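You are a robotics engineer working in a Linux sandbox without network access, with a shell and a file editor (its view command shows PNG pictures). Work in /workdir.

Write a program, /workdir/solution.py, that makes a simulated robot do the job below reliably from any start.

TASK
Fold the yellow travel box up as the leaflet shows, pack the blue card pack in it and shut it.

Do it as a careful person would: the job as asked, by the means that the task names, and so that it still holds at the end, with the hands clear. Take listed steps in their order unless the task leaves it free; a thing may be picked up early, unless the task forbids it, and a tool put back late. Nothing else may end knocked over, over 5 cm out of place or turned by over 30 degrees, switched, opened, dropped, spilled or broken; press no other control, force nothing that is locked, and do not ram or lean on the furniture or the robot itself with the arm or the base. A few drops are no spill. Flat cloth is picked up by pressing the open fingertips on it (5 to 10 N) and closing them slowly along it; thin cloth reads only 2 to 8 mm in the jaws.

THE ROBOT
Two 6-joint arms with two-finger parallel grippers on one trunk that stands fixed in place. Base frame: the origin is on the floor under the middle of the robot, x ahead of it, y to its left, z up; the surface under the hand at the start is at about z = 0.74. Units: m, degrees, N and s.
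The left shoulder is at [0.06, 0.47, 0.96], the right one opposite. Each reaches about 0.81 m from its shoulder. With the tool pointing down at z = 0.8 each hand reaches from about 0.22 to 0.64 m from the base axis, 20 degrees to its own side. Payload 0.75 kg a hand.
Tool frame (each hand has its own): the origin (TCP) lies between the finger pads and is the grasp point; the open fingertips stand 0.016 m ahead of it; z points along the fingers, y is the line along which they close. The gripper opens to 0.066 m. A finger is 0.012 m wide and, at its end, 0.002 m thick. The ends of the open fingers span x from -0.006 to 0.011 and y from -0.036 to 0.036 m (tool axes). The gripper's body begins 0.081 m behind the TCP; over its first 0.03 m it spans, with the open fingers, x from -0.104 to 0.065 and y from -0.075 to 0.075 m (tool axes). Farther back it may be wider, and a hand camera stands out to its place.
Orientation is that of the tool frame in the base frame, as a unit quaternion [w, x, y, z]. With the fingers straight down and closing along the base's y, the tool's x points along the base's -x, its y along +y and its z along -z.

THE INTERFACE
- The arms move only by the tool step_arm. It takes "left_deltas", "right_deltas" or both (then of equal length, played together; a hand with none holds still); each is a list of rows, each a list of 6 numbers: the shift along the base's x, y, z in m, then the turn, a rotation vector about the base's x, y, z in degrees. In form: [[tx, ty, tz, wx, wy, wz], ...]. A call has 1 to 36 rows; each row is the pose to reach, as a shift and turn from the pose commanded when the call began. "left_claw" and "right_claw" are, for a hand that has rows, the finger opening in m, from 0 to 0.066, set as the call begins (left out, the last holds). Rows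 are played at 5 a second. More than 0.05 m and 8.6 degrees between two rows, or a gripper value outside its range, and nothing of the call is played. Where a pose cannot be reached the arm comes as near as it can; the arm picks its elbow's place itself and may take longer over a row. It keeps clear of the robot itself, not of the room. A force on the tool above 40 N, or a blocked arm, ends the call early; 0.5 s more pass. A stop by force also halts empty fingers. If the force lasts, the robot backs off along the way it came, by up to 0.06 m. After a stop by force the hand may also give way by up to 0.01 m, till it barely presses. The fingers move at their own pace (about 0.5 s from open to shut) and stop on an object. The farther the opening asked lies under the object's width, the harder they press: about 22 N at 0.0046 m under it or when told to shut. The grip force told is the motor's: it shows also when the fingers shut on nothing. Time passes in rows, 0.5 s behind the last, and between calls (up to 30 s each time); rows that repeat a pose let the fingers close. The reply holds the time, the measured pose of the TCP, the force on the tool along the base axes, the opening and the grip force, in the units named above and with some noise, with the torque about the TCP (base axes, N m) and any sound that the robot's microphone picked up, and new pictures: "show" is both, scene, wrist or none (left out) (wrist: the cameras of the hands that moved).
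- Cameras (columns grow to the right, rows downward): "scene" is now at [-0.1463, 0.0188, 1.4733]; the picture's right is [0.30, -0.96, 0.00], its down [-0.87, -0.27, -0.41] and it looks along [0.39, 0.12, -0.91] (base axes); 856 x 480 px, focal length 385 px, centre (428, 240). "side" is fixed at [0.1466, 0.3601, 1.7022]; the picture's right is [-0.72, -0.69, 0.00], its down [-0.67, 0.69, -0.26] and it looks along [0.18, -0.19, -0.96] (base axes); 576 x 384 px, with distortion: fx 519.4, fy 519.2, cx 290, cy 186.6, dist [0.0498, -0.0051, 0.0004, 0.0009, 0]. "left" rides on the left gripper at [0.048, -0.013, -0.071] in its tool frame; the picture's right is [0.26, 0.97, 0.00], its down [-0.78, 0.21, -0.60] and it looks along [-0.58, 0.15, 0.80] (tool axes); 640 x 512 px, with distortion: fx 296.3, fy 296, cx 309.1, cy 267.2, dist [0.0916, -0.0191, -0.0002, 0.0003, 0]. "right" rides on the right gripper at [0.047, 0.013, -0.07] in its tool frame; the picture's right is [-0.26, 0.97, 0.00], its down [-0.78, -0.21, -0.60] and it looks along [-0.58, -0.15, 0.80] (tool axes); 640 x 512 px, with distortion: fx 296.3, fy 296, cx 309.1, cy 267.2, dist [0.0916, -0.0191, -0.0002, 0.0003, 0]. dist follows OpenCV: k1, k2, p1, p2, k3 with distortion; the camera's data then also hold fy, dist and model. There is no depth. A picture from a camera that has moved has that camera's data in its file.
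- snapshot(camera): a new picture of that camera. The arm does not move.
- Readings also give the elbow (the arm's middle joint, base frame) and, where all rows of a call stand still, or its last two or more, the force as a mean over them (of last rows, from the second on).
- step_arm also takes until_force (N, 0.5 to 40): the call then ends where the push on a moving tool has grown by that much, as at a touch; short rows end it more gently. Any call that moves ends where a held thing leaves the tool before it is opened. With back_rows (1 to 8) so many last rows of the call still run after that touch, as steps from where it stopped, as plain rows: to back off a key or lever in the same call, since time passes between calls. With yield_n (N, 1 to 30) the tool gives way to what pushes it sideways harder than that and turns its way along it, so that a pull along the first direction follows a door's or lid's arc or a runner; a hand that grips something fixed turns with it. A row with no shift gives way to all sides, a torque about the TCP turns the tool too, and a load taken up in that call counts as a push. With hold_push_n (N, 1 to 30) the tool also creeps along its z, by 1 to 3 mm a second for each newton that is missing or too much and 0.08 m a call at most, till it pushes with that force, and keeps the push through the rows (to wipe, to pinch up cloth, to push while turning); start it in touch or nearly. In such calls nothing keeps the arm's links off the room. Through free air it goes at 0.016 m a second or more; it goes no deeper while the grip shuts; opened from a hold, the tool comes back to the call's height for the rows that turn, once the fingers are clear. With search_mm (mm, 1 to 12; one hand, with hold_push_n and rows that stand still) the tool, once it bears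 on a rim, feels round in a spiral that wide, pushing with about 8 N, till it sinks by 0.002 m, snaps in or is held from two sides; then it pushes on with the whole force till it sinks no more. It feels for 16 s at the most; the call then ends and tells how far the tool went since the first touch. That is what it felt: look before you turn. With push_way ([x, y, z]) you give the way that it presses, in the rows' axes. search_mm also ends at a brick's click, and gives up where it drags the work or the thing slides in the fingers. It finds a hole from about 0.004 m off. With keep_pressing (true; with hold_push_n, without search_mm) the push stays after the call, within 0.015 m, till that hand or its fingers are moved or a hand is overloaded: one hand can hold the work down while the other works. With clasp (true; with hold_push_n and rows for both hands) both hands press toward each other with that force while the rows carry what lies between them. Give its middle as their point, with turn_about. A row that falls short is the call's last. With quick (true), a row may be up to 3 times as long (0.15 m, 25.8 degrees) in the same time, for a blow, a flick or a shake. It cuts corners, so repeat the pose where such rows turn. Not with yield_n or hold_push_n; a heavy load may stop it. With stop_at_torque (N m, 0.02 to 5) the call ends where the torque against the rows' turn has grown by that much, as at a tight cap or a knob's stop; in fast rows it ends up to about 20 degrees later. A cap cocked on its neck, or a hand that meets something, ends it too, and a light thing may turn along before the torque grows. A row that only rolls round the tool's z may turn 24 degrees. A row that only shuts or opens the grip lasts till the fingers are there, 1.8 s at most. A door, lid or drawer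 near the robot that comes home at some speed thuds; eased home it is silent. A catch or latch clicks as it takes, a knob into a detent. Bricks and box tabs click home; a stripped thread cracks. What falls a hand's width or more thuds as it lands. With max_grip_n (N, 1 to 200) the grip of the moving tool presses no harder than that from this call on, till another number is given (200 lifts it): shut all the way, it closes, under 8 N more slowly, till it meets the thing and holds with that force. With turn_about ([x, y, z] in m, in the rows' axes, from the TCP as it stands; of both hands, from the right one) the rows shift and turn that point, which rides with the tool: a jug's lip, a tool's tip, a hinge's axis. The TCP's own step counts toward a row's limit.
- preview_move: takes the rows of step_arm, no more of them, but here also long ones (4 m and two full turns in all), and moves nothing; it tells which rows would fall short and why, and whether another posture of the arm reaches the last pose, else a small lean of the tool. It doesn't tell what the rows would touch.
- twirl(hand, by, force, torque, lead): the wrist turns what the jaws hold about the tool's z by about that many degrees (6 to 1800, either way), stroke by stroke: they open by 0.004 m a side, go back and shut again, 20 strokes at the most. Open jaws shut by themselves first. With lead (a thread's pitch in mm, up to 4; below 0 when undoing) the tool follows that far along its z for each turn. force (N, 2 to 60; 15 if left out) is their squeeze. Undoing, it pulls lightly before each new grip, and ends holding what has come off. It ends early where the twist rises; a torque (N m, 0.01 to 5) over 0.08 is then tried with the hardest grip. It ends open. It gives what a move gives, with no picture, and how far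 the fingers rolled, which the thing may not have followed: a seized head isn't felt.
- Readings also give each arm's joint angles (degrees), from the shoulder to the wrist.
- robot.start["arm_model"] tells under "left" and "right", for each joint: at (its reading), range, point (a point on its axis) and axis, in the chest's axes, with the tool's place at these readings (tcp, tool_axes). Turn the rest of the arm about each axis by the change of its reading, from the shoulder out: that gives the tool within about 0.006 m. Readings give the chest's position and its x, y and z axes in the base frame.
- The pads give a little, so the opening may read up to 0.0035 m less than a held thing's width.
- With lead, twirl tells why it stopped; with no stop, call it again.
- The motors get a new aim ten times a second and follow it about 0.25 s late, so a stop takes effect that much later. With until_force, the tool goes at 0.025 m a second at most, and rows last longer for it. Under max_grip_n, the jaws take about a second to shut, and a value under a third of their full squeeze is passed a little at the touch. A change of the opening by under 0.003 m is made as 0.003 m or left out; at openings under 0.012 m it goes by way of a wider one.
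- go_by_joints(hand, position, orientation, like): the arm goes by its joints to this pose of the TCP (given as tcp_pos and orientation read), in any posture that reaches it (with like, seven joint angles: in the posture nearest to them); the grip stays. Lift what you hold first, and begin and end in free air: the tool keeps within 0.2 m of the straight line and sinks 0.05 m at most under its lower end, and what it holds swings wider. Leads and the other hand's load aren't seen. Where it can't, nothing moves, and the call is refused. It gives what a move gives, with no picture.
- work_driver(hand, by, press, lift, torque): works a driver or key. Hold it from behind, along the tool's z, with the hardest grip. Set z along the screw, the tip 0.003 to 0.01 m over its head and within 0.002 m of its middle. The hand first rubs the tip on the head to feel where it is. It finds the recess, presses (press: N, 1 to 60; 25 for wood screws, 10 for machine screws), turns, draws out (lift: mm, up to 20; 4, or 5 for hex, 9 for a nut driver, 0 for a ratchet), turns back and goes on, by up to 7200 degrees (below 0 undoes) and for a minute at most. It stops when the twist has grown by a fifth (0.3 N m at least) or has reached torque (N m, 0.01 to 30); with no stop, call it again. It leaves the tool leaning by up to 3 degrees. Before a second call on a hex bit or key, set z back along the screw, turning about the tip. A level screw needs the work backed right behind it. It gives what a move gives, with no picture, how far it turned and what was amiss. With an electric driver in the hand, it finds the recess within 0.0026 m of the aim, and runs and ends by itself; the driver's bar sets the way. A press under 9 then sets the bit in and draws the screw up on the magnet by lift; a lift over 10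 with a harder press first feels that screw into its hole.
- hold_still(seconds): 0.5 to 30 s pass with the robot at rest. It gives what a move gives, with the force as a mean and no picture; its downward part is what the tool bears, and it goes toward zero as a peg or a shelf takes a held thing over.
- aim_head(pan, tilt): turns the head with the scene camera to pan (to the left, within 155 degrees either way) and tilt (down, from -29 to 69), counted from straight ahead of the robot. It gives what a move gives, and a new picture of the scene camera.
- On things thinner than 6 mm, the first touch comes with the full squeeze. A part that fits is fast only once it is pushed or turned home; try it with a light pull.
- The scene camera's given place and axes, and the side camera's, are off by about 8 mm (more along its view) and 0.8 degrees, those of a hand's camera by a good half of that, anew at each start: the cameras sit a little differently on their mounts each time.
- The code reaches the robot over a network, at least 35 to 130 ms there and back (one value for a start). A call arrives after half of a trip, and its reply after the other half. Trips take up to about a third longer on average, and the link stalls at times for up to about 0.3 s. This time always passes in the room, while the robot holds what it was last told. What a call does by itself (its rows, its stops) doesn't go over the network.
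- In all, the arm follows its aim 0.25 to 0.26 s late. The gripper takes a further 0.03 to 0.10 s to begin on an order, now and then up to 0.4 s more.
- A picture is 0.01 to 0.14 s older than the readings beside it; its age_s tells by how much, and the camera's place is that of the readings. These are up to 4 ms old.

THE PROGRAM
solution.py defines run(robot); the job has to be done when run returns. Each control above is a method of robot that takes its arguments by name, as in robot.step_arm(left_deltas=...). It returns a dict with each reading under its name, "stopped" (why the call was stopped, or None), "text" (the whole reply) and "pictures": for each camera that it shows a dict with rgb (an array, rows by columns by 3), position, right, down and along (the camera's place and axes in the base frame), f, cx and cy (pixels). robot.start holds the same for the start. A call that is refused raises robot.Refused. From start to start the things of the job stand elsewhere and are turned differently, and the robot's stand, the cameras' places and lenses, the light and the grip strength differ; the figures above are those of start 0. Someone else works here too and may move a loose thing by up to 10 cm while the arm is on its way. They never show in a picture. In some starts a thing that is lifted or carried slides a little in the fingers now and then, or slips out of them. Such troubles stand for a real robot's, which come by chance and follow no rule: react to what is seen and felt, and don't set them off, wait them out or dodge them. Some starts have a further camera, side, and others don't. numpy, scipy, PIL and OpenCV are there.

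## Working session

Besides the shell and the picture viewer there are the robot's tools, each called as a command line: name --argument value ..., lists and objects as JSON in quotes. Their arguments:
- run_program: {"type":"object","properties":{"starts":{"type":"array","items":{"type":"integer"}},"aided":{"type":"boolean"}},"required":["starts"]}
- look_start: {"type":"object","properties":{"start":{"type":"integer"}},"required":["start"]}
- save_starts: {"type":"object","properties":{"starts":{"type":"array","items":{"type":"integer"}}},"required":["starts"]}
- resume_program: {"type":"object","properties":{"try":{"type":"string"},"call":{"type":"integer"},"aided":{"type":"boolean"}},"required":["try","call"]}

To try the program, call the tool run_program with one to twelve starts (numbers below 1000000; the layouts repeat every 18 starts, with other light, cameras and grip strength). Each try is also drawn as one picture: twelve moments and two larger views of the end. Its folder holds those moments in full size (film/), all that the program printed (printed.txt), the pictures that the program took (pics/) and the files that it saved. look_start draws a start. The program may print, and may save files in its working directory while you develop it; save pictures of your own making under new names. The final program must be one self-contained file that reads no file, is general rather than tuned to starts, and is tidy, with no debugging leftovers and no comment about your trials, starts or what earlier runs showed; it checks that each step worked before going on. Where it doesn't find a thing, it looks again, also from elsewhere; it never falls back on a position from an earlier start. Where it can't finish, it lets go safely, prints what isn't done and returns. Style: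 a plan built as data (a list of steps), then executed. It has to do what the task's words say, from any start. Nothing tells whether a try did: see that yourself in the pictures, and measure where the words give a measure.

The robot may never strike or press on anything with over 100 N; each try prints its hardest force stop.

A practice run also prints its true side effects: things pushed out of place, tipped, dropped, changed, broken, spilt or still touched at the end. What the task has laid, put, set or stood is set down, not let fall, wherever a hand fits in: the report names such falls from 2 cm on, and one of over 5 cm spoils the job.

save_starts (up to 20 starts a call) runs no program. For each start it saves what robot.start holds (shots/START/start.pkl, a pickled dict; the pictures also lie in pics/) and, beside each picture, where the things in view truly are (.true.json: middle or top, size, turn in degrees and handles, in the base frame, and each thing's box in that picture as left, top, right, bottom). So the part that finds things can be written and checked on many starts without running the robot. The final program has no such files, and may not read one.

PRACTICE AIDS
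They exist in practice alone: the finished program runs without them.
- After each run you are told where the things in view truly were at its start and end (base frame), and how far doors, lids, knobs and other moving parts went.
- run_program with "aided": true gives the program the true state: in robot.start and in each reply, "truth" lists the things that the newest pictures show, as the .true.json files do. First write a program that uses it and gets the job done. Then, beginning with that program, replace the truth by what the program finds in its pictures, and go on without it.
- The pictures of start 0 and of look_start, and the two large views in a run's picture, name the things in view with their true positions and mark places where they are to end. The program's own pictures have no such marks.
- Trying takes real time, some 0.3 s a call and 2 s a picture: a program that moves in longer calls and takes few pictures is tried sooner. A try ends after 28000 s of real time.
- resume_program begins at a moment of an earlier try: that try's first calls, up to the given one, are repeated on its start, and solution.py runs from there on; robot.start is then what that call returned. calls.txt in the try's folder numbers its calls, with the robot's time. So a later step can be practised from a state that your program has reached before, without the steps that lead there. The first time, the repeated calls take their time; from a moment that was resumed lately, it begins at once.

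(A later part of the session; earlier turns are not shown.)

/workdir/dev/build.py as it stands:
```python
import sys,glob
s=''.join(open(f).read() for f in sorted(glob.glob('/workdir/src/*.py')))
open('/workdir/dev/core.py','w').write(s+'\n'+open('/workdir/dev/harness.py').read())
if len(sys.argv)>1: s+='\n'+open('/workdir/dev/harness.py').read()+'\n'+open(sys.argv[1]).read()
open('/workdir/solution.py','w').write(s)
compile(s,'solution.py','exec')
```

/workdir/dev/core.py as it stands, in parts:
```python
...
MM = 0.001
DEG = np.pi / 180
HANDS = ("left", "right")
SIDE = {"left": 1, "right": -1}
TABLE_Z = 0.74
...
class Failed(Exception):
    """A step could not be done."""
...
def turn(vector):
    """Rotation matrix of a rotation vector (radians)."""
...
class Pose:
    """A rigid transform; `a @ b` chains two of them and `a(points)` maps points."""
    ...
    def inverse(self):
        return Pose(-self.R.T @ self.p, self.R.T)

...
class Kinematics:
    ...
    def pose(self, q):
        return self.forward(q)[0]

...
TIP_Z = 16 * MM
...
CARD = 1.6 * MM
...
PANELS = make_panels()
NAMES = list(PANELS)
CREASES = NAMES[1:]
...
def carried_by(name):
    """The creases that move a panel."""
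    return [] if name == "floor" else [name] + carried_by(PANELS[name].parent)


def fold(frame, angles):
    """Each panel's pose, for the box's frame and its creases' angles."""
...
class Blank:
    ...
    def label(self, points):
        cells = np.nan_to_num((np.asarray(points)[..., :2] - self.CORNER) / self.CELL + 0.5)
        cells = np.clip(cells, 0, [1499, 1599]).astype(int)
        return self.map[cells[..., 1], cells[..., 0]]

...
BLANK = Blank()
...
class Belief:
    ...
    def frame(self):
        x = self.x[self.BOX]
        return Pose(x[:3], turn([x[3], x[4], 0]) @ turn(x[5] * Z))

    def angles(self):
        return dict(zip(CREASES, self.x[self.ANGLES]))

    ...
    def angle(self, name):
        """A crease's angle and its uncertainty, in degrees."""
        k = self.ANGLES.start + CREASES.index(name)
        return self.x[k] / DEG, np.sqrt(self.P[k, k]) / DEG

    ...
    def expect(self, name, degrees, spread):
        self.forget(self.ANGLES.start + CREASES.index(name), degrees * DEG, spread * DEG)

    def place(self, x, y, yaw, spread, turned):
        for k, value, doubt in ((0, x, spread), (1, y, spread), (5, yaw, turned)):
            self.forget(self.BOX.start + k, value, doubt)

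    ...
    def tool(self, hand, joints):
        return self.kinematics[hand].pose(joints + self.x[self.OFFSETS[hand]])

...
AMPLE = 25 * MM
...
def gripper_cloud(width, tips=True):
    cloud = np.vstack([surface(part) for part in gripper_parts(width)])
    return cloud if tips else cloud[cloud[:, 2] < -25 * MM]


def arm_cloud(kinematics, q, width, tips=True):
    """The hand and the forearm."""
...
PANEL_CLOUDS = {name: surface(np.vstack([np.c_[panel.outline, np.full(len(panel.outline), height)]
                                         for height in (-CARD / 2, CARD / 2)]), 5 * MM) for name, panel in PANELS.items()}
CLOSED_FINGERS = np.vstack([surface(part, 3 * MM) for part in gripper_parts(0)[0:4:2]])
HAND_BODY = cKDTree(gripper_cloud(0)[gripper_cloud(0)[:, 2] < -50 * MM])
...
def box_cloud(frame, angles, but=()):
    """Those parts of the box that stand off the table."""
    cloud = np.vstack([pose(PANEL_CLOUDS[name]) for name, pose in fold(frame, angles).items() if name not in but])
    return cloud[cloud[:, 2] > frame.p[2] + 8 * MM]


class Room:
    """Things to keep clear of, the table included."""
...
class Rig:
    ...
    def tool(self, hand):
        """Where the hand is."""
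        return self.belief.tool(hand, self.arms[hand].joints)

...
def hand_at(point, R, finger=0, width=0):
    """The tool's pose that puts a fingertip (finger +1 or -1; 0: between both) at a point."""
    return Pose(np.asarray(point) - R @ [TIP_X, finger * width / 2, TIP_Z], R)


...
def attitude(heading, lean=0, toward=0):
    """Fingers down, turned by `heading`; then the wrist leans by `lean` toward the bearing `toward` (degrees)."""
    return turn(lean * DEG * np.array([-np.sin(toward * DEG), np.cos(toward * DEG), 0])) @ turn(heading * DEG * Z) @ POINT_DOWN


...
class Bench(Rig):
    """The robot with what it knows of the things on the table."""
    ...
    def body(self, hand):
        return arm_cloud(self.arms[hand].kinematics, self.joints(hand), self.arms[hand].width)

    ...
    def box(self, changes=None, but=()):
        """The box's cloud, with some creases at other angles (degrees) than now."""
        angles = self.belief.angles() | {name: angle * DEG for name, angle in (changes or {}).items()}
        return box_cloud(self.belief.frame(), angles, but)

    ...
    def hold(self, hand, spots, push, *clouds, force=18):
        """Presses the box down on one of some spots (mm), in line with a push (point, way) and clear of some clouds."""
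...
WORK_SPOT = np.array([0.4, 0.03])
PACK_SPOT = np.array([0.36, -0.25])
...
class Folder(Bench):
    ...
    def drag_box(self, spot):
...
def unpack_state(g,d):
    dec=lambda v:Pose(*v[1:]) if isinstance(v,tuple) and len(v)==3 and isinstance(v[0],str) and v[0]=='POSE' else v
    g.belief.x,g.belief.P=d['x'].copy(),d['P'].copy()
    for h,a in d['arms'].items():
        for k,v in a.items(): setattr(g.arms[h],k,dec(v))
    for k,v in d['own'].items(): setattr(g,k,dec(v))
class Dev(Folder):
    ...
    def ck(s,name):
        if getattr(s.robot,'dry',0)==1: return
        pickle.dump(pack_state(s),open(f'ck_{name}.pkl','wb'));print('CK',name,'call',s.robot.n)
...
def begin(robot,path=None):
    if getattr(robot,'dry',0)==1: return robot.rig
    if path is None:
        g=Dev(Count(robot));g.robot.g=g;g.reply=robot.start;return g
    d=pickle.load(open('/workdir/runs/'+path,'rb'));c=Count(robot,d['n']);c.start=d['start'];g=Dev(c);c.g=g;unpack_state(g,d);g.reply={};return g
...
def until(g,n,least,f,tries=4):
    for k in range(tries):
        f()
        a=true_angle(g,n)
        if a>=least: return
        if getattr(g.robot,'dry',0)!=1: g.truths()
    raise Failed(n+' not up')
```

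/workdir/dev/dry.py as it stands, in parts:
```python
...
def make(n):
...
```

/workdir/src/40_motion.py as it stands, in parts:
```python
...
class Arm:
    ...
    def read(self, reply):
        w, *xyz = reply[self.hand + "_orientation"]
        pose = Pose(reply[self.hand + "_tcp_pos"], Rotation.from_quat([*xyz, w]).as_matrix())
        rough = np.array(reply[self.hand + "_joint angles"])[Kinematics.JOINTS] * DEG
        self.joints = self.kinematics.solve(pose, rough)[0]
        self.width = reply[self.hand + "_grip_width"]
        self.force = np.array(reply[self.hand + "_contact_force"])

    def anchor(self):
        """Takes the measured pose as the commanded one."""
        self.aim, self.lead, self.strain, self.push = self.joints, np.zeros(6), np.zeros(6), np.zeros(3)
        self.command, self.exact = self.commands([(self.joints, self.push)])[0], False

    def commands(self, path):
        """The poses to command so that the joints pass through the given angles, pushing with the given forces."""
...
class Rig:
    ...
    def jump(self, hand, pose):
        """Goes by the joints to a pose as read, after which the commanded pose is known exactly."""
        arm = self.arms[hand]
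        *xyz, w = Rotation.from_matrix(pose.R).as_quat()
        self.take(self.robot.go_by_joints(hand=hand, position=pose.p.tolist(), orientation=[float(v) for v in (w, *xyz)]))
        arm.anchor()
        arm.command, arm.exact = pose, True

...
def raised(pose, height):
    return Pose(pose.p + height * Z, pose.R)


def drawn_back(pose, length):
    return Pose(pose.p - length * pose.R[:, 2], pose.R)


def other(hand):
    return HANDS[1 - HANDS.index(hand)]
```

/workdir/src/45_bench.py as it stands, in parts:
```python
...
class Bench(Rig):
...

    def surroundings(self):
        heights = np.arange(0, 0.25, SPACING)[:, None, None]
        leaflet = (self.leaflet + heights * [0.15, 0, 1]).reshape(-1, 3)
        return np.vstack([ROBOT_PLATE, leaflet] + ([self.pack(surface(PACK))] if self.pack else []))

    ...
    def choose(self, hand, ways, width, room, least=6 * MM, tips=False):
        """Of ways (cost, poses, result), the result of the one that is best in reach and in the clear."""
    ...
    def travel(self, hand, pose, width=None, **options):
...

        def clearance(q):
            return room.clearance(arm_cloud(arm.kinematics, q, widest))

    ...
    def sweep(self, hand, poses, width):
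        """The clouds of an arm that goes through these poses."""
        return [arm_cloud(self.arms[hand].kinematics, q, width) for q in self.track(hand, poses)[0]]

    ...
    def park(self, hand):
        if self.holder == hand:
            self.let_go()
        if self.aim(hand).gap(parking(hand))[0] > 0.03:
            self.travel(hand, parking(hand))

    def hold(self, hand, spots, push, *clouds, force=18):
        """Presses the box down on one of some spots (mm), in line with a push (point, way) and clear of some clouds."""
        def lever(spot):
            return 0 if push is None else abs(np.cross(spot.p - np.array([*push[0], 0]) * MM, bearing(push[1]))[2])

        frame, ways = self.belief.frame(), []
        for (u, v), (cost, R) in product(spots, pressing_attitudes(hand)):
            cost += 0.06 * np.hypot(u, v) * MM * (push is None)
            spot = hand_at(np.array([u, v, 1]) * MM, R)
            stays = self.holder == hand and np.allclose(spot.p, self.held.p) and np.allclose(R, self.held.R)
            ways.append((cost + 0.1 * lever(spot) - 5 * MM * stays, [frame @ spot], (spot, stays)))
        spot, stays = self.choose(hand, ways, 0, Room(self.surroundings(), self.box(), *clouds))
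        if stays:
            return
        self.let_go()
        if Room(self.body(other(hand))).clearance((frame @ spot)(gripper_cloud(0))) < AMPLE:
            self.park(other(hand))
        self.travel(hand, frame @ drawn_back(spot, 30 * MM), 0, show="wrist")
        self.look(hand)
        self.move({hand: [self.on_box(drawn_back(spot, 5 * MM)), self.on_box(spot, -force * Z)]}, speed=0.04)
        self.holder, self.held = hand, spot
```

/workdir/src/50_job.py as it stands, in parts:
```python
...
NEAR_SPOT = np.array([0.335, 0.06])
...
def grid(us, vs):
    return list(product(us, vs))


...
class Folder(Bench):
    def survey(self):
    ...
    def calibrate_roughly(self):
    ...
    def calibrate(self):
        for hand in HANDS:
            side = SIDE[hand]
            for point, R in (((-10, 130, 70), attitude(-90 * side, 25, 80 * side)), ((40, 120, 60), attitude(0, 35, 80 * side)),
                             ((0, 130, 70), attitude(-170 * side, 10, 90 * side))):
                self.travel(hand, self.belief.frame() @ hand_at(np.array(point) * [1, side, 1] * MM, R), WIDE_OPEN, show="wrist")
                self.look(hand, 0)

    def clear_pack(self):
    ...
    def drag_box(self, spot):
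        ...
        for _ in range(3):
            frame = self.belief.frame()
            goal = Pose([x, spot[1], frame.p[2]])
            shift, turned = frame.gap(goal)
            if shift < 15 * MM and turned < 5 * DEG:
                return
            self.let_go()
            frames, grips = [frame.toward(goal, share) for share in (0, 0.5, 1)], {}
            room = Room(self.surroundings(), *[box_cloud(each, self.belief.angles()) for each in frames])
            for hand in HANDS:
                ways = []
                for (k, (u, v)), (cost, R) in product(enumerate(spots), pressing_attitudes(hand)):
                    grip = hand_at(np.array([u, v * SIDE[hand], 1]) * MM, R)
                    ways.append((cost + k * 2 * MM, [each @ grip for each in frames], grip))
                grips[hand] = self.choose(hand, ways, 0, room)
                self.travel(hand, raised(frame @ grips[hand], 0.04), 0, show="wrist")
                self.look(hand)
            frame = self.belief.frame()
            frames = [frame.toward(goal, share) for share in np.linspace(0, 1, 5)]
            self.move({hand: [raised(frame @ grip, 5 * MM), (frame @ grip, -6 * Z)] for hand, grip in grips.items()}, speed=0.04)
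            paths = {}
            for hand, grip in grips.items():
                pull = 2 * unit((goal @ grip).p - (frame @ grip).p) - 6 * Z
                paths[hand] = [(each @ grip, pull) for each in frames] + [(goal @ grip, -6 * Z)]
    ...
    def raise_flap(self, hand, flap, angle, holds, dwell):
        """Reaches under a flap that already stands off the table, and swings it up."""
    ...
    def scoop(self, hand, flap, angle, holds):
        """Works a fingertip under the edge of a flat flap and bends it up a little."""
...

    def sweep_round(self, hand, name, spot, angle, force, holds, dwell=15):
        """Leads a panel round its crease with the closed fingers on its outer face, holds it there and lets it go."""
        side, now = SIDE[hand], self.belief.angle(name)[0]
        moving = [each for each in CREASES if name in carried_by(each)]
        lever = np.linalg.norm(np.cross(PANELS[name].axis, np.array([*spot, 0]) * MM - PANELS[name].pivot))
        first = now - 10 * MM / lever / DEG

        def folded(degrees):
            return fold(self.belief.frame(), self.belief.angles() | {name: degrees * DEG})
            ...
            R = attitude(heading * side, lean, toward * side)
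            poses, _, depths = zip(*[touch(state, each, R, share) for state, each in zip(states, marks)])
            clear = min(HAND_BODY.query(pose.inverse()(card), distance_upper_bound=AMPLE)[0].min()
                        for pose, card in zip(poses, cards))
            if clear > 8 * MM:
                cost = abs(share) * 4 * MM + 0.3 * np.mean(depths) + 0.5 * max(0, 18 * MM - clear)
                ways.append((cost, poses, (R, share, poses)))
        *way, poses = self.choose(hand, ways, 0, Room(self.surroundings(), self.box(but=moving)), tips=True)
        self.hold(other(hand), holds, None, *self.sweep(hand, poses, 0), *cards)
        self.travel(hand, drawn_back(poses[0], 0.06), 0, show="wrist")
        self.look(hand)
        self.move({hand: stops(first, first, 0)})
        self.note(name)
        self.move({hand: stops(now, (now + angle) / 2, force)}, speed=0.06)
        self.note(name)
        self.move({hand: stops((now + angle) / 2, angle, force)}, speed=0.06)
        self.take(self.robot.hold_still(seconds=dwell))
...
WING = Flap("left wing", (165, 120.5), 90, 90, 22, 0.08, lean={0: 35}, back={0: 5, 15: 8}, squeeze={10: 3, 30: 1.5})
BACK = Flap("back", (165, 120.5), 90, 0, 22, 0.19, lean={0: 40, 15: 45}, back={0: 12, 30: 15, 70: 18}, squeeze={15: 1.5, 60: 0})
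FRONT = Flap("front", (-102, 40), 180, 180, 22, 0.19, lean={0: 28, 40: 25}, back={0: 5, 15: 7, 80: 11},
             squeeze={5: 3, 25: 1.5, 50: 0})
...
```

```bash
cd /workdir && cat > /tmp/x.py <<'E'
import sys;sys.path.insert(0,'/workdir/dev')
from core import *
L=pickle.load(open('runs/029_start10/log.pkl','rb'))
for n,k,d in L[-4:]:
    c,q,f,m,aim=d['left'];print(n,k,(q/DEG).round(),(aim/DEG).round(),f)
d=pickle.load(open('runs/029_start10/ck_back1.pkl','rb'))
class R: start=d['start'];n=0;truth={};dry=1
g=Dev(R);unpack_state(g,d)
def sw(h,route,**o):
    k=g.arms[h].kinematics
    for q in route: print((q/DEG).round(),k.pose(q).p)
    raise SystemExit
g.swing=sw;g.holder=None;g.drag_box(WORK_SPOT)
E
python3 /tmp/x.py
```

```text
59 step_arm [ 23.  33. 100.  62.  44. -50.] [ 22.  33. 100.  62.  44. -50.] [-3.1  1.8  0.2]
60 step_arm [ 19.  28. 102.  59.  47. -49.] [ 19.  28. 102.  59.  48. -49.] [ 4.  -1.5 -1.2]
62 step_arm [ 19.  28. 102.  59.  47. -49.] [ 19.  28. 102.  59.  48. -49.] [ 3.3 -1.8 -1.9]
63 step_arm [ 43.  19. 120. -16.  24. -65.] [ 52.  20. 121. -18.  24. -67.] [-1.2  2.7 -0.5]
  chose left clear 24 cost 4.1 ease 11 tip [  0. 115.   1.] lean 15 to 160 cube 46
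[ 17.  29. 102.  60.  51. -51.] [0.47 0.2  0.86]
[ 19.  28. 103.  56.  50. -52.] [0.45 0.2  0.85]
[ 21.  27. 104.  52.  50. -53.] [0.44 0.2  0.85]
[ 23.  26. 105.  48.  49. -55.] [0.43 0.2  0.85]
[ 24.  25. 105.  44.  48. -56.] [0.42 0.19 0.84]
[ 26.  24. 106.  39.  47. -57.] [0.41 0.19 0.84]
[ 28.  23. 107.  35.  47. -59.] [0.4  0.19 0.84]
[ 30.  22. 108.  31.  46. -60.] [0.39 0.19 0.84]
[ 32.  21. 109.  27.  45. -61.] [0.38 0.19 0.84]
[ 34.  20. 110.  23.  45. -62.] [0.37 0.19 0.84]
[ 35.  19. 111.  19.  44. -64.] [0.37 0.2  0.84]
[ 37.  18. 112.  15.  43. -65.] [0.36 0.2  0.84]
[ 39.  17. 113.  11.  42. -66.] [0.36 0.2  0.84]
[ 41.  16. 114.   7.  42. -68.] [0.35 0.2  0.84]
[ 43.  15. 115.   3.  41. -69.] [0.35 0.19 0.84]
[ 45.  14. 116.  -1.  40. -70.] [0.34 0.19 0.85]
[ 46.  13. 117.  -5.  39. -72.] [0.34 0.19 0.85]
[ 48.  12. 117.  -9.  39. -73.] [0.34 0.19 0.85]
[ 50.  12. 118. -13.  38. -74.] [0.33 0.19 0.86]
[ 50.  12. 118. -13.  38. -74.] [0.33 0.19 0.86]
[ 50.  13. 119. -14.  36. -73.] [0.33 0.19 0.85]
[ 50.  14. 119. -14.  34. -73.] [0.33 0.19 0.84]
[ 50.  16. 120. -15.  33. -72.] [0.33 0.19 0.83]
[ 50.  17. 120. -16.  31. -71.] [0.33 0.19 0.82]
[ 50.  19. 120. -16.  29. -70.] [0.33 0.19 0.81]
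[ 50.  20. 121. -17.  27. -69.] [0.33 0.19 0.8 ]
```

```bash
cd /workdir && ls runs/029_start10/film | head -20 && cat > /tmp/x.py <<'E'
import sys;sys.path.insert(0,'/workdir/dev')
from core import *
L=pickle.load(open('runs/029_start10/log.pkl','rb'))
d=pickle.load(open('runs/029_start10/ck_back1.pkl','rb'))
class R: start=d['start'];n=0;truth={};dry=1
g=Dev(R);unpack_state(g,d)
for n,k,dd in L[-2:]:
    for h in HANDS: g.arms[h].aim=dd[h][1]
    g.arms['left'].width=0
    A,Bb=g.body('left'),g.body('right');t,i=cKDTree(Bb).query(A);j=t.argmin();print(t[j],g.tool('left').inverse()(A[j]),A[j],(dd['right'][1]/DEG).round(),dd['right'][2])
def sw(h,route,**o):
    k=g.arms[h].kinematics
    print([int(1e3*cKDTree(g.body('right')).query(arm_cloud(k,q,0))[0].min()) for q in route])
    raise SystemExit
g.arms['left'].aim=L[-2][2]['left'][1]
g.swing=sw;g.holder=None;g.drag_box(WORK_SPOT)
E
python3 /tmp/x.py
```

```text
00_61s.png
01_66s.png
02_74s.png
03_81s.png
04_86s.png
05_94s.png
06_107s.png
07_115s.png
08_125s.png
09_132s.png
10_140s.png
11_145s.png
0.12635125406928527 [ 0.03 -0.08 -0.07] [0.41 0.21 0.95] [ 72.  50.  70. -34.  48.  47.] [ 2.2  4.  -1.9]
0.006508690007282863 [ 0.13 -0.15  0.01] [0.29 0.15 0.9 ] [ 75.  50.  71. -34.  48.  46.] [-0.7 -2.3  1.4]
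  chose left clear 24 cost 4.1 ease 11 tip [  0. 115.   1.] lean 15 to 160 cube 46
[144, 128, 114, 104, 94, 82, 70, 61, 54, 49, 45, 34, 16, 3, 2, 1, 1, 2, 2]
```

```bash
cd /workdir && cat > dev/sub.py <<'E'
def sub(fn,a,b,n=1):
    fn='/workdir/'+fn;s=open(fn).read();assert a in s,(fn,a);open(fn,'w').write(s.replace(a,b,n))
def between(fn,a,b,new):
    fn='/workdir/'+fn;s=open(fn).read();i=s.index(a);j=s.index(b,i+1) if b else len(s);open(fn,'w').write(s[:i]+new+s[j:])
E
python3 - <<'E'
import sys;sys.path.insert(0,'/workdir/dev')
from sub import *
sub('src/40_motion.py','''        self.aim, self.lead, self.strain, self.push = self.joints, np.zeros(6), np.zeros(6), np.zeros(3)
        self.command, self.exact = self.commands([(self.joints, self.push)])[0], False
''','''        self.aim, self.command = self.joints, self.kinematics.pose(self.joints)
        self.lead, self.strain, self.push = np.zeros(6), np.zeros(6), np.zeros(3)
''')
sub('src/40_motion.py','arm.command, arm.exact = pose, True','arm.command = pose')
sub('src/45_bench.py','''        def clearance(q):
''','''        if self.crowds(other(hand), arm_cloud(arm.kinematics, goal, widest), 5 * MM):
            raise Failed(f"the {other(hand)} hand is in the way")

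        def clearance(q):
''')
sub('src/45_bench.py','''    def surroundings(self):''','''    def crowds(self, hand, cloud, margin=AMPLE):
        return cKDTree(self.body(hand)).query(cloud, distance_upper_bound=margin)[0].min() < margin

    def surroundings(self):''')
sub('src/45_bench.py','''        if Room(self.body(other(hand))).clearance((frame @ spot)(gripper_cloud(0))) < AMPLE:
''','''        if self.crowds(other(hand), np.vstack(self.sweep(hand, [frame @ spot, frame @ drawn_back(spot, 30 * MM)], 0))):
''')
sub('src/50_job.py','''            room = Room(self.surroundings(), *[box_cloud(each, self.belief.angles()) for each in frames])
''','''            clouds = [self.surroundings()] + [box_cloud(each, self.belief.angles()) for each in frames]
            self.park("right")
''')
sub('src/50_job.py','''                grips[hand] = self.choose(hand, ways, 0, room)
''','''                grips[hand] = self.choose(hand, ways, 0, Room(*clouds))
                clouds += self.sweep(hand, [raised(frame @ grips[hand], 0.04)] + [each @ grips[hand] for each in frames], 0)
''')
E
cat > dev/f5.py <<'E'
def run(robot):
    g=begin(robot,'029_start10/ck_back1.pkl');dry=getattr(robot,'dry',0)==1;h='left'
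    if dry:
        g.survey();g.calibrate_roughly();g.clear_pack();g.drag_box(NEAR_SPOT);g.calibrate()
        until(g,'left wing',7,lambda:g.scoop(h,WING,30,grid((135,155,175),(20,0,-25,-50))));g.ck('wing')
        until(g,'back',25,lambda:g.raise_flap(h,BACK,100,grid((-40,-20,0),(0,-20,-40)),5));g.ck('back1')
    g.drag_box(WORK_SPOT);print(g.belief.frame().p);g.ck('moved')
    until(g,'front',18,lambda:g.scoop(h,FRONT,60,grid((-15,5,25),(40,20,0,-20,-40))));g.ck('front1')
    g.raise_flap(h,FRONT,147,grid((5,20,35),(0,-25,-45,-65)),15);g.ck('front')
    g.sweep_round(h,'back',(180,70),150,1.4,grid((-30,0),(-115,-130,-160)));g.ck('back')
E
python3 dev/build.py dev/f5.py && python3 dev/dry.py dev/f5.py 10 | grep -v chose
```

```text
== layout 10
   WARN call 35 plate right 11
   WARN call 36 plate right 8
[0.4  0.03 0.74]
   calls 82 robot time 230 cpu 16
```

resume_program --try "029_start10" --call 61 --aided true

```text
start 10: the program ran to its end; ended at 278 s after 59 calls; force stops 0; side effects: travel box right inner is still touched; picture: runs/030_start10/film.png
truly, at the start (base frame, m): yellow travel box middle [0.398, 0.168, 0.741], turned -76.0 degrees; blue card pack middle [0.419, -0.208, 0.752], turned -86.0 degrees; yellow travel box inside top [0.402, 0.169, 0.742], turned -76.0 degrees; yellow travel box left outer wall middle [0.37, 0.279, 0.741], turned to -0.0 degrees (shut 90.0, open 0.0); yellow travel box left front ear middle [0.295, 0.258, 0.741], turned to -0.0 degrees (shut 90.0, open 0.0); yellow travel box left wall top middle [0.364, 0.304, 0.741], turned to 0.0 degrees (shut 90.0, open 0.0); yellow travel box left inner wall middle [0.357, 0.329, 0.741], turned to 0.0 degrees (shut 90.0, open 0.0); yellow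 travel box front wall middle [0.322, 0.149, 0.741], turned to 0.0 degrees (shut 90.0, open 0.0); yellow travel box left back ear middle [0.446, 0.297, 0.741], turned to 0.0 degrees (shut 90.0, open 0.0); yellow travel box back wall middle [0.475, 0.188, 0.741], turned to -0.0 degrees (shut 90.0, open 0.0); yellow travel box right front ear middle [0.351, 0.04, 0.741], turned to -0.0 degrees (shut 90.0, open 0.0); yellow travel box left lid wing middle [0.529, 0.305, 0.741], turned to 0.0 degrees (shut 90.0, open 0.0); yellow travel box right inner wall middle [0.439, 0.008, 0.741], turned to 0.0 degrees (shut 90.0, open 0.0); yellow travel box right wall top middle [0.433, 0.033, 0.741], turned to 0.0 degrees (shut 90.0, open 0.0); yellow travel box right outer wall middle [0.427, 0.058, 0.741], turned to 0.0 degrees (shut 90.0, open 0.0); yellow travel box lid middle [0.551, 0.208, 0.741], turned to -0.0 degrees (shut 90.0, open 0.0)
truly, at the end (base frame, m): yellow travel box middle [0.409, 0.03, 0.741], turned -94.0 degrees; blue card pack middle [0.36, -0.25, 0.752], turned -86.0 degrees; yellow travel box inside top [0.413, 0.03, 0.742], turned -94.0 degrees; yellow travel box right inner wall middle [0.398, -0.135, 0.741], turned to 0.9 degrees (shut 90.0, open 0.0); yellow travel box right wall top middle [0.4, -0.11, 0.741], turned to -0.3 degrees (shut 90.0, open 0.0); yellow travel box right outer wall middle [0.402, -0.084, 0.741], turned to -0.6 degrees (shut 90.0, open 0.0); yellow travel box left lid wing middle [0.466, 0.126, 0.845], turned to 20.7 degrees (shut 90.0, open 0.0); yellow travel box right back ear middle [0.46, -0.086, 0.763], turned to -1.1 degrees (shut 90.0, open 0.0); yellow travel box right front ear middle [0.341, -0.078, 0.763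], turned to -8.0 degrees (shut 90.0, open 0.0); yellow travel box right lid wing middle [0.46, -0.072, 0.846], turned to 0.5 degrees (shut 90.0, open 0.0); yellow travel box left back ear middle [0.474, 0.139, 0.763], turned to -1.4 degrees (shut 90.0, open 0.0); yellow travel box tuck flap middle [0.464, 0.027, 0.918], turned to 0.1 degrees (shut 90.0, open 0.0); yellow travel box lid middle [0.466, 0.027, 0.843], turned to 5.7 degrees (shut 90.0, open 0.0); yellow travel box left wall top middle [0.417, 0.17, 0.742], turned to 0.2 degrees (shut 90.0, open 0.0); yellow travel box back wall middle [0.466, 0.027, 0.765], turned to 86.1 degrees (shut 90.0, open 0.0); yellow travel box left outer wall middle [0.416, 0.145, 0.741], turned to 1.0 degrees (shut 90.0, open 0.0)
truly, parts that move: yellow travel box left outer wall turns from 90 (shut) to 0 (open) degrees: -0 at the start, -0 to 1 on the way, 1 at the end; yellow travel box left front ear turns from 90 (shut) to 0 (open) degrees: -0 at the start, -20.9 to 0.1 on the way, -8 at the end; yellow travel box left wall top turns from 90 (shut) to 0 (open) degrees: 0 at the start, 0 to 0.3 on the way, 0.2 at the end; yellow travel box left inner wall turns from 90 (shut) to 0 (open) degrees: 0 at the start, 0 to 0.3 on the way, 0.3 at the end; yellow travel box front wall turns from 90 (shut) to 0 (open) degrees: 0 at the start, 0 to 146.3 on the way, 87.1 at the end; yellow travel box left back ear turns from 90 (shut) to 0 (open) degrees: 0 at the start, -1.4 to 0.1 on the way, -1.4 at the end; yellow travel box back wall turns from 90 (shut) to 0 (open) degrees: -0 at the start, -0.1 to 95.3 on the way, 86.1 at the end; yellow travel box right front ear turns from 90 (shut) to 0 (open) degrees: -0 at the start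, -20.9 to 0.2 on the way, -8 at the end
   62.1    3.8] f [ 4. -3. -2.] w 66 box [0.4, 0.024, 0.741] -1 t0 back=40 front=1 rw=1 | bel 399 31 1 seen 183 0.87
[3] second -25.0 -0.3 1.0: tip [-101.7   65.     0. ] f [-9.  5.  5.] w 66 box [0.4, 0.025, 0.741] -1 t0 back=40 front=1 rw=1 | bel 399 31 1 seen 183 0.87
[4] wedged 2.2 -1.4 2.0: tip [-100.6   37.8    1. ] f [-6.  3.  5.] w 66 box [0.401, 0.024, 0.741] -1 t0 back=40 front=6 rw=1 | bel 401 31 -0 seen 171 0.81
[5] front 30: tip [-95.5  39.9  15.5] f [-5.  2. -3.] w 66 box [0.402, 0.025, 0.741] -1 t0 back=40 front=25 rw=1 | bel 401 31 -0 seen 171 0.81
[6] front 60: tip [-73.   37.6  33.8] f [-3. -1. -2.] w 66 box [0.402, 0.025, 0.741] -1 t0 back=40 front=63 rw=1 | bel 401 31 -0 seen 171 0.81
[7] rest 33: tip [-117.1   37.7   44.2] f [ 2. -4. -3.] w 66 box [0.402, 0.025, 0.741] -1 t0 back=40 front=33 lid=-0 rw=1 | bel 403 31 -1 seen 209 0.75
CK front1 call 90
  chose left clear 25 cost 4.0 ease 30 [-1]
  chose right clear 22 cost 7.7 ease 21 tip [ 35. -65.   1.] lean 30 to -90 cube 139 
[8] front 30: tip [-84.1  40.3  21.1] f [-1.  1. -3.] w 66 box [0.403, 0.026, 0.741] -1 t0 back=40 front=44 lid=-0 rw=1 | bel 404 33 -1 seen 238 0.84
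[9] front 90: tip [-52.1  42.5  35.3] f [-5.  4.  2.] w 66 box [0.407, 0.029, 0.741] -4 t0 back=40 front=90 lid=-0 rw=1 | bel 404 33 -1 seen 238 0.84
[10] front 147: tip [-25.4  41.4  21.1] f [-6.  6.  8.] w 66 box [0.407, 0.029, 0.741] -4 t0 back=40 front=142 lfe=-6 lid=-0 rfe=-6 rw=1 | bel 404 33 -1 seen 238 0.84
[11] rest 87: tip [-94.2  32.1  65.9] f [ 1. -3. -2.] w 66 box [0.407, 0.029, 0.741] -4 t0 back=40 front=87 lfe=-8 lid=-0 rfe=-8 rw=1 | bel 408 36 -3 seen 242 0.78
CK front call 105
  chose left clear 20 cost 10.2 ease 4 lean 62 to 90 cube 0 0
  chose right clear 22 cost 12.9 ease 25 tip [   0. -160.    1.] lean 30 to -55 cube 137 
[12] back: tip [174.5  68.2  49.7] f [-6.  2.  2.] w 0 box [0.408, 0.03, 0.741] -4 t0 back=44 lw=21 lid=1 rfe=-8 rw=1 | bel 408 38 -3 seen 13 0.14
[13] back: tip [ 49.5  69.1 124.2] f [ 4. -1. -2.] w 0 box [0.408, 0.03, 0.749] -4 t4 back=95 lw=22 lid=5 rfe=-8 ri=1 ro=2 rt=1 rw=1 | bel 408 38 -3 seen 13 0.14
[14] back: tip [-51.2  70.8  63. ] f [ 2. -0.  1.] w 0 box [0.408, 0.031, 0.741] -4 t0 front=87 lfe=-8 lw=21 lid=12 rbe=-8 rfe=-8 ri=1 rt=-1 rw=1 | bel 408 38 -3 seen 13 0.14
[15] back 86±1: tip [ 99.  122.5 144.1] f [ 4. -2. -1.] w 0 box [0.409, 0.03, 0.741] -4 t0 back=86 lbe=-1 lo=1 lw=21 lid=6 rbe=-1 rfe=-8 ri=1 ro=-1 rw=0 | bel 410 39 -3 seen 130 0.90
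CK back call 120
```

```bash
cd /workdir && cat > dev/f5.py <<'E'
def run(robot):
    g=begin(robot,'030_start10/ck_back.pkl');dry=getattr(robot,'dry',0)==1;h='left'
    if dry:
        g.survey();g.belief.place(.41,.035,0,.001,.01);g.pack=Pose([*PACK_SPOT,TABLE_Z])
        for n,a in (('front',87),('back',86),('lid',6),('left wing',21)): g.belief.expect(n,a,1)
    for h in HANDS:
        for wall,s in (('front',-1),('back',1)):
            g.sweep_round(h,f'{h} {wall} ear',(s*74,SIDE[h]*123),135,1.2,grid((-30, -15, 0), -SIDE[h] * np.array([0, 25, 45, 65])));g.ck(f'{h}_{wall}')
E
python3 dev/build.py dev/f5.py && python3 dev/dry.py dev/f5.py 10
```

```text
== layout 10
  chose left clear 13 cost 1.9 ease 31 lean 50 to 90 cube 180 0
  chose right clear 17 cost 4.0 ease 15 tip [  0. -25.   1.] lean 15 to -160 cube -1 
   FAILED the left hand has no room to work ['run', 'sweep_round', 'choose', 'choose']
   calls 8 robot time 34 cpu 5
```

resume_program --try "030_start10" --call 120 --aided true

```text
start 10: the program crashed; ended at 330 s after 16 calls; force stops 0; side effects: travel box is still touched; picture: runs/031_start10/film.png
truly, at the start (base frame, m): yellow travel box middle [0.398, 0.168, 0.741], turned -76.0 degrees; blue card pack middle [0.419, -0.208, 0.752], turned -86.0 degrees; yellow travel box inside top [0.402, 0.169, 0.742], turned -76.0 degrees; yellow travel box left outer wall middle [0.37, 0.279, 0.741], turned to -0.0 degrees (shut 90.0, open 0.0); yellow travel box left front ear middle [0.295, 0.258, 0.741], turned to -0.0 degrees (shut 90.0, open 0.0); yellow travel box left wall top middle [0.364, 0.304, 0.741], turned to 0.0 degrees (shut 90.0, open 0.0); yellow travel box left inner wall middle [0.357, 0.329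, 0.741], turned to 0.0 degrees (shut 90.0, open 0.0); yellow travel box front wall middle [0.322, 0.149, 0.741], turned to 0.0 degrees (shut 90.0, open 0.0); yellow travel box left back ear middle [0.446, 0.297, 0.741], turned to 0.0 degrees (shut 90.0, open 0.0); yellow travel box back wall middle [0.475, 0.188, 0.741], turned to -0.0 degrees (shut 90.0, open 0.0); yellow travel box right front ear middle [0.351, 0.04, 0.741], turned to -0.0 degrees (shut 90.0, open 0.0); yellow travel box left lid wing middle [0.529, 0.305, 0.741], turned to 0.0 degrees (shut 90.0, open 0.0); yellow travel box right inner wall middle [0.439, 0.008, 0.741], turned to 0.0 degrees (shut 90.0, open 0.0); yellow travel box right wall top middle [0.433, 0.033, 0.741], turned to 0.0 degrees (shut 90.0, open 0.0); yellow travel box right outer wall middle [0.427, 0.058, 0.741], turned to 0.0 degrees (shut 90.0, open 0.0); yellow travel box lid middle [0.551, 0.208, 0.741], turned to -0.0 degrees (shut 90.0, open 0.0)
truly, at the end (base frame, m): yellow travel box middle [0.423, 0.024, 0.741], turned -102.0 degrees; blue card pack middle [0.36, -0.25, 0.752], turned -86.0 degrees; yellow travel box inside top [0.427, 0.023, 0.742], turned -102.0 degrees; yellow travel box right outer wall middle [0.399, -0.088, 0.741], turned to 0.2 degrees (shut 90.0, open 0.0); yellow travel box right front ear middle [0.34, -0.073, 0.763], turned to -7.9 degrees (shut 90.0, open 0.0); yellow travel box right wall top middle [0.393, -0.113, 0.741], turned to -0.3 degrees (shut 90.0, open 0.0); yellow travel box left front ear middle [0.392, 0.146, 0.763], turned to 1.7 degrees (shut 90.0, open 0.0); yellow travel box right back ear middle [0.456, -0.098, 0.763], turned to -1.1 degrees (shut 90.0, open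 0.0); yellow travel box front wall middle [0.368, 0.036, 0.764], turned to 87.2 degrees (shut 90.0, open 0.0); yellow travel box back wall middle [0.48, 0.012, 0.764], turned to 84.7 degrees (shut 90.0, open 0.0); yellow travel box right inner wall middle [0.388, -0.138, 0.741], turned to 0.7 degrees (shut 90.0, open 0.0); yellow travel box right lid wing middle [0.461, -0.086, 0.845], turned to 0.5 degrees (shut 90.0, open 0.0); yellow travel box left outer wall middle [0.448, 0.136, 0.741], turned to 0.3 degrees (shut 90.0, open 0.0); yellow travel box left wall top middle [0.453, 0.161, 0.741], turned to 1.0 degrees (shut 90.0, open 0.0); yellow travel box left inner wall middle [0.459, 0.186, 0.742], turned to 0.4 degrees (shut 90.0, open 0.0); yellow travel box lid middle [0.482, 0.011, 0.843], turned to 5.5 degrees (shut 90.0, open 0.0)
truly, parts that move: yellow travel box left outer wall turns from 90 (shut) to 0 (open) degrees: -0 at the start, -3.6 to 1 on the way, 0.3 at the end; yellow travel box left front ear turns from 90 (shut) to 0 (open) degrees: -0 at the start, -20.9 to 13.7 on the way, 1.7 at the end; yellow travel box left wall top turns from 90 (shut) to 0 (open) degrees: 0 at the start, 0 to 2.8 on the way, 1 at the end; yellow travel box left inner wall turns from 90 (shut) to 0 (open) degrees: 0 at the start, 0 to 0.4 on the way, 0.4 at the end; yellow travel box front wall turns from 90 (shut) to 0 (open) degrees: 0 at the start, 0 to 146.3 on the way, 87.2 at the end; yellow travel box left back ear turns from 90 (shut) to 0 (open) degrees: 0 at the start, -1.4 to 0.1 on the way, -1.3 at the end; yellow travel box back wall turns from 90 (shut) to 0 (open) degrees: -0 at the start, -0 to 95.3 on the way, 84.7 at the end; yellow travel box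 right front ear turns from 90 (shut) to 0 (open) degrees: -0 at the start, -20.9 to 0.2 on the way, -7.9 at the end
  chose left clear 14 cost 3.0 ease 13 lean 15 to 120 cube 89 0
  chose right clear 19 cost 6.5 ease 21 tip [  0. -65.   1.] lean 15 to -160 cube -1 
[0] left front ear: tip [-77.1 124.4  15.2] f [-1.  3.  2.] w 0 box [0.408, 0.03, 0.741] -4 t0 back=86 front=86 lfe=-9 lo=1 lid=6 rbe=-1 rfe=-8 ri=1 rw=0 | bel 410 37 -3 seen 92 0.62
[1] left front ear: tip [-31.7 117.6  15.8] f [-7.  8.  3.] w 0 box [0.417, 0.027, 0.742] -9 t1 back=86 front=110 lbe=-1 lfe=14 lo=-4 lt=3 rbe=-1 rfe=-8 ri=1 ro=1 rw=0 | bel 410 37 -3 seen 92 0.62
[2] left front ear: tip [-27.3  74.9  17.9] f [-2.  2.  2.] w 0 box [0.423, 0.024, 0.741] -12 t0 back=85 front=111 lbe=-1 lfe=0 lt=1 rbe=-1 rfe=-8 ri=1 rw=0 | bel 410 37 -3 seen 92 0.62
[3] left front ear 78±6: tip [-76.2 128.   75. ] f [ 3. -2. -2.] w 0 box [0.423, 0.024, 0.741] -12 t0 back=85 front=87 lfe=2 lt=1 lid=6 rbe=-1 rfe=-8 ri=1 rw=0 | bel 425 31 -11 seen 82 0.60
CK left_front call 136
Traceback (most recent call last):
  File "solution.py", line 1497, in run
    g.sweep_round(h,f'{h} {wall} ear',(s*74,SIDE[h]*123),135,1.2,grid((-30, -15, 0), -SIDE[h] * np.array([0, 25, 45, 65])));g.ck(f'{h}_{wall}')
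    ~~~~~~~~~~~~~^^^^^^^^^^^^^^^^^^^^^^^^^^^^^^^^^^^^^^^^^^^^^^^^^^^^^^^^^^^^^^^^^^^^^^^^^^^^^^^^^^^^^^^^^^^^^^^^^^^^^^^^^^
  File "solution.py", line 1294, in sweep_round
    *way, poses = self.choose(hand, ways, 0, Room(self.surroundings(), self.box(but=moving)), tips=True)
                  ~~~~~~~~~~~^^^^^^^^^^^^^^^^^^^^^^^^^^^^^^^^^^^^^^^^^^^^^^^^^^^^^^^^^^^^^^^^^^^^^^^^^^^
  File "solution.py", line 1436, in choose
    r=super().choose(hand,*a,**k)
  File "solution.py", line 943, in choose
    raise Failed(f"the {hand} hand has no room to work")
<run_path>.Failed: the left hand has no room to work
```

```bash
cd /workdir && python3 - <<'E'
import sys;sys.path.insert(0,'/workdir/dev')
from sub import *
between('src/50_job.py','    def sweep_round(','        self.hold(other(hand), holds, None','''    def sweep_round(self, hand, name, spot, angle, force, holds, tilts, dwell=15):
        """Leads a panel round its crease with the closed fingers on its outer face, holds it there and lets it go."""
        side, now = SIDE[hand], self.belief.angle(name)[0]
        moving = [each for each in CREASES if name in carried_by(each)]
        lever = np.linalg.norm(np.cross(PANELS[name].axis, np.array([*spot, 0]) * MM - PANELS[name].pivot))
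        first = now - 10 * MM / lever / DEG

        def folded(degrees):
            return fold(self.belief.frame(), self.belief.angles() | {name: degrees * DEG})

        def touch(poses, degrees, R, share):
            R = turn(share * degrees * DEG * (poses[name].R @ PANELS[name].axis)) @ self.belief.frame().R @ R
            pose, normal = hand_at(poses[name](np.array([*spot, 0]) * MM), R), poses[name].R[:, 2]
            depths = np.full(len(CLOSED_FINGERS), -1.0)
            for each in moving:
                local = (poses[each].inverse() @ pose)(CLOSED_FINGERS)
                depths = np.maximum(depths, np.where(BLANK.label(local) == NAMES.index(each), local[:, 2], -1))
            back = TIP_Z - CLOSED_FINGERS[depths > depths.max() - 0.5 * MM, 2].min()
            return Pose(pose.p - (depths.max() + CARD / 2) * normal, R), normal, back

        def stops(a, b, push):
            touches = [touch(folded(each), each, *way) for each in np.linspace(a, b, 2 + int(abs(b - a) / 10))]
            return [(pose, push * normal) for pose, normal, _ in touches]

        marks = np.linspace(first, angle, 6)
        states = [folded(each) for each in marks]
        cards = [np.vstack([poses[each](PANEL_CLOUDS[each][::3]) for each in moving]) for poses in states]
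        ways = []
        for (lean, toward, share), heading in product(tilts, range(-180, 180, 30)):
            R = attitude(heading * side, lean, toward * side)
            poses, _, backs = zip(*[touch(state, each, R, share) for state, each in zip(states, marks)])
            clear = min(HAND_BODY.query(pose.inverse()(card), distance_upper_bound=AMPLE)[0].min()
                        for pose, card in zip(poses, cards))
            if clear > 8 * MM:
                cost = abs(share) * 4 * MM + 0.5 * np.mean(backs[:3]) + 0.5 * max(0, 18 * MM - clear)
                ways.append((cost, poses, (R, share, (lean, toward, heading), poses)))
        *way, self.tilt, poses = self.choose(hand, ways, 0, Room(self.surroundings(), self.box(but=moving)), tips=True)
''')
E
python3 dev/build.py; cat > /tmp/x.py <<'E'
import sys;sys.path.insert(0,'/workdir/dev')
from dry import *
class Stop(Exception): pass
def allways(g,top=6):
    def ch(hand,ways,width,room,least=.006,tips=False):
        res=[]
        for w in ways:
            try:
                Bench.choose(g,hand,[w],width,room,.003,tips);c=g.chosen;res.append((round((c[0]-c[1])*1e3-.6*max(0,15-c[2]),1),round(c[0]*1e3),round(c[1]*1e3,1),round(c[2]),w[2][1:3]))
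            except Failed: pass
        for r in sorted(res)[::-1][:top]: print('   ',r)
        raise Stop
    g.choose=ch
r=make(10);g=r.rig;g.survey();g.pack=Pose([*PACK_SPOT,TABLE_Z]);allways(g)
for n,a in (('front',87),('back',86),('lid',6),('left wing',21)): g.belief.expect(n,a,1)
tilts=list(product((35,45,55),(45,60,75,90,105,120,135),(0,.25,.5)))
for x,y in ((.4,.02),(.37,.02)):
  g.belief.place(x,y,0,.001,.01)
  for h in HANDS:
    for wall,s in (('front',-1),('back',1)):
        print(x,y,h,wall)
        try: g.sweep_round(h,f'{h} {wall} ear',(s*64,SIDE[h]*129),130,1.2,None,tilts)
        except Stop: pass
E
python3 /tmp/x.py
```

```text
0.4 0.02 left front
    (np.float64(4.8), 10, np.float64(5.3), 16, (0, (45, 105, 30)))
    (np.float64(2.8), 8, np.float64(4.9), 16, (0, (45, 105, -150)))
    (np.float64(2.6), 6, np.float64(3.0), 17, (0, (45, 105, 60)))
    (np.float64(2.3), 9, np.float64(7.1), 16, (0, (45, 105, 0)))
    (np.float64(1.8), 6, np.float64(4.6), 16, (0, (45, 105, -180)))
    (np.float64(1.7), 5, np.float64(2.8), 20, (0, (55, 105, -120)))
0.4 0.02 left back
    (np.float64(-3.0), 7, np.float64(9.8), 17, (0, (45, 105, 0)))
    (np.float64(-4.7), 3, np.float64(7.2), 13, (0.25, (45, 75, -30)))
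    (np.float64(-8.4), 8, np.float64(12.0), 8, (0, (45, 120, 30)))
    (np.float64(-9.7), 7, np.float64(10.8), 5, (0.25, (45, 90, 90)))
    (np.float64(-10.6), 7, np.float64(13.2), 8, (0, (45, 120, -60)))
    (np.float64(-11.0), 6, np.float64(13.8), 9, (0, (45, 120, 120)))
0.4 0.02 right front
    (np.float64(2.4), 8, np.float64(5.8), 15, (0, (35, 90, 150)))
    (np.float64(0.4), 8, np.float64(7.7), 15, (0, (35, 90, 30)))
    (np.float64(0.2), 9, np.float64(8.9), 15, (0, (35, 90, 120)))
    (np.float64(-2.9), 11, np.float64(8.6), 6, (0, (35, 105, -180)))
    (np.float64(-3.0), 3, np.float64(6.2), 26, (0, (55, 90, -60)))
    (np.float64(-3.2), 9, np.float64(7.4), 6, (0, (35, 105, 30)))
0.4 0.02 right back
    (np.float64(-2.9), 7, np.float64(7.2), 11, (0.25, (45, 75, -30)))
    (np.float64(-4.3), 4, np.float64(8.0), 19, (0, (55, 90, -90)))
    (np.float64(-5.8), 5, np.float64(9.8), 14, (0, (45, 105, 0)))
    (np.float64(-8.6), 4, np.float64(6.0), 4, (0.25, (55, 60, -120)))
    (np.float64(-13.1), 4, np.float64(13.1), 9, (0, (55, 120, -60)))
    (np.float64(-13.2), 7, np.float64(13.2), 3, (0, (45, 120, -60)))
0.37 0.02 left front
    (np.float64(4.8), 10, np.float64(5.3), 17, (0, (45, 105, 30)))
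    (np.float64(2.6), 6, np.float64(3.0), 17, (0, (45, 105, 60)))
    (np.float64(2.3), 9, np.float64(7.1), 16, (0, (45, 105, 0)))
    (np.float64(1.7), 5, np.float64(2.8), 25, (0, (55, 105, -120)))
    (np.float64(1.0), 5, np.float64(3.6), 30, (0, (55, 105, -30)))
    (np.float64(0.4), 8, np.float64(6.8), 13, (0, (45, 90, -150)))
0.37 0.02 left back
    (np.float64(-3.0), 7, np.float64(9.8), 16, (0, (45, 105, 0)))
    (np.float64(-5.2), 3, np.float64(7.2), 12, (0.25, (45, 75, -30)))
    (np.float64(-7.6), 8, np.float64(12.0), 10, (0, (45, 120, 30)))
    (np.float64(-8.7), 7, np.float64(10.8), 6, (0.25, (45, 90, 90)))
    (np.float64(-9.8), 7, np.float64(13.2), 9, (0, (45, 120, -60)))
    (np.float64(-10.1), 6, np.float64(13.8), 10, (0, (45, 120, 120)))
0.37 0.02 right front
    (np.float64(0.9), 8, np.float64(5.3), 13, (0, (45, 105, 30)))
    (np.float64(-0.7), 8, np.float64(7.7), 13, (0, (35, 90, 30)))
    (np.float64(-0.8), 9, np.float64(8.9), 13, (0, (35, 90, 120)))
    (np.float64(-1.3), 4, np.float64(5.0), 16, (0, (55, 105, -60)))
    (np.float64(-2.8), 11, np.float64(7.4), 5, (0, (35, 105, 30)))
    (np.float64(-3.1), 4, np.float64(5.5), 13, (0, (45, 105, 120)))
0.37 0.02 right back
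    (np.float64(-3.7), 7, np.float64(7.2), 9, (0.25, (45, 75, -30)))
    (np.float64(-4.3), 4, np.float64(8.0), 22, (0, (55, 90, -90)))
    (np.float64(-5.3), 4, np.float64(6.0), 10, (0.25, (55, 60, -120)))
    (np.float64(-5.9), 6, np.float64(4.8), 4, (0.5, (45, 45, -60)))
    (np.float64(-12.5), 7, np.float64(13.2), 4, (0, (45, 120, -60)))
    (np.float64(-16.0), 4, np.float64(13.1), 4, (0, (55, 120, -60)))
```

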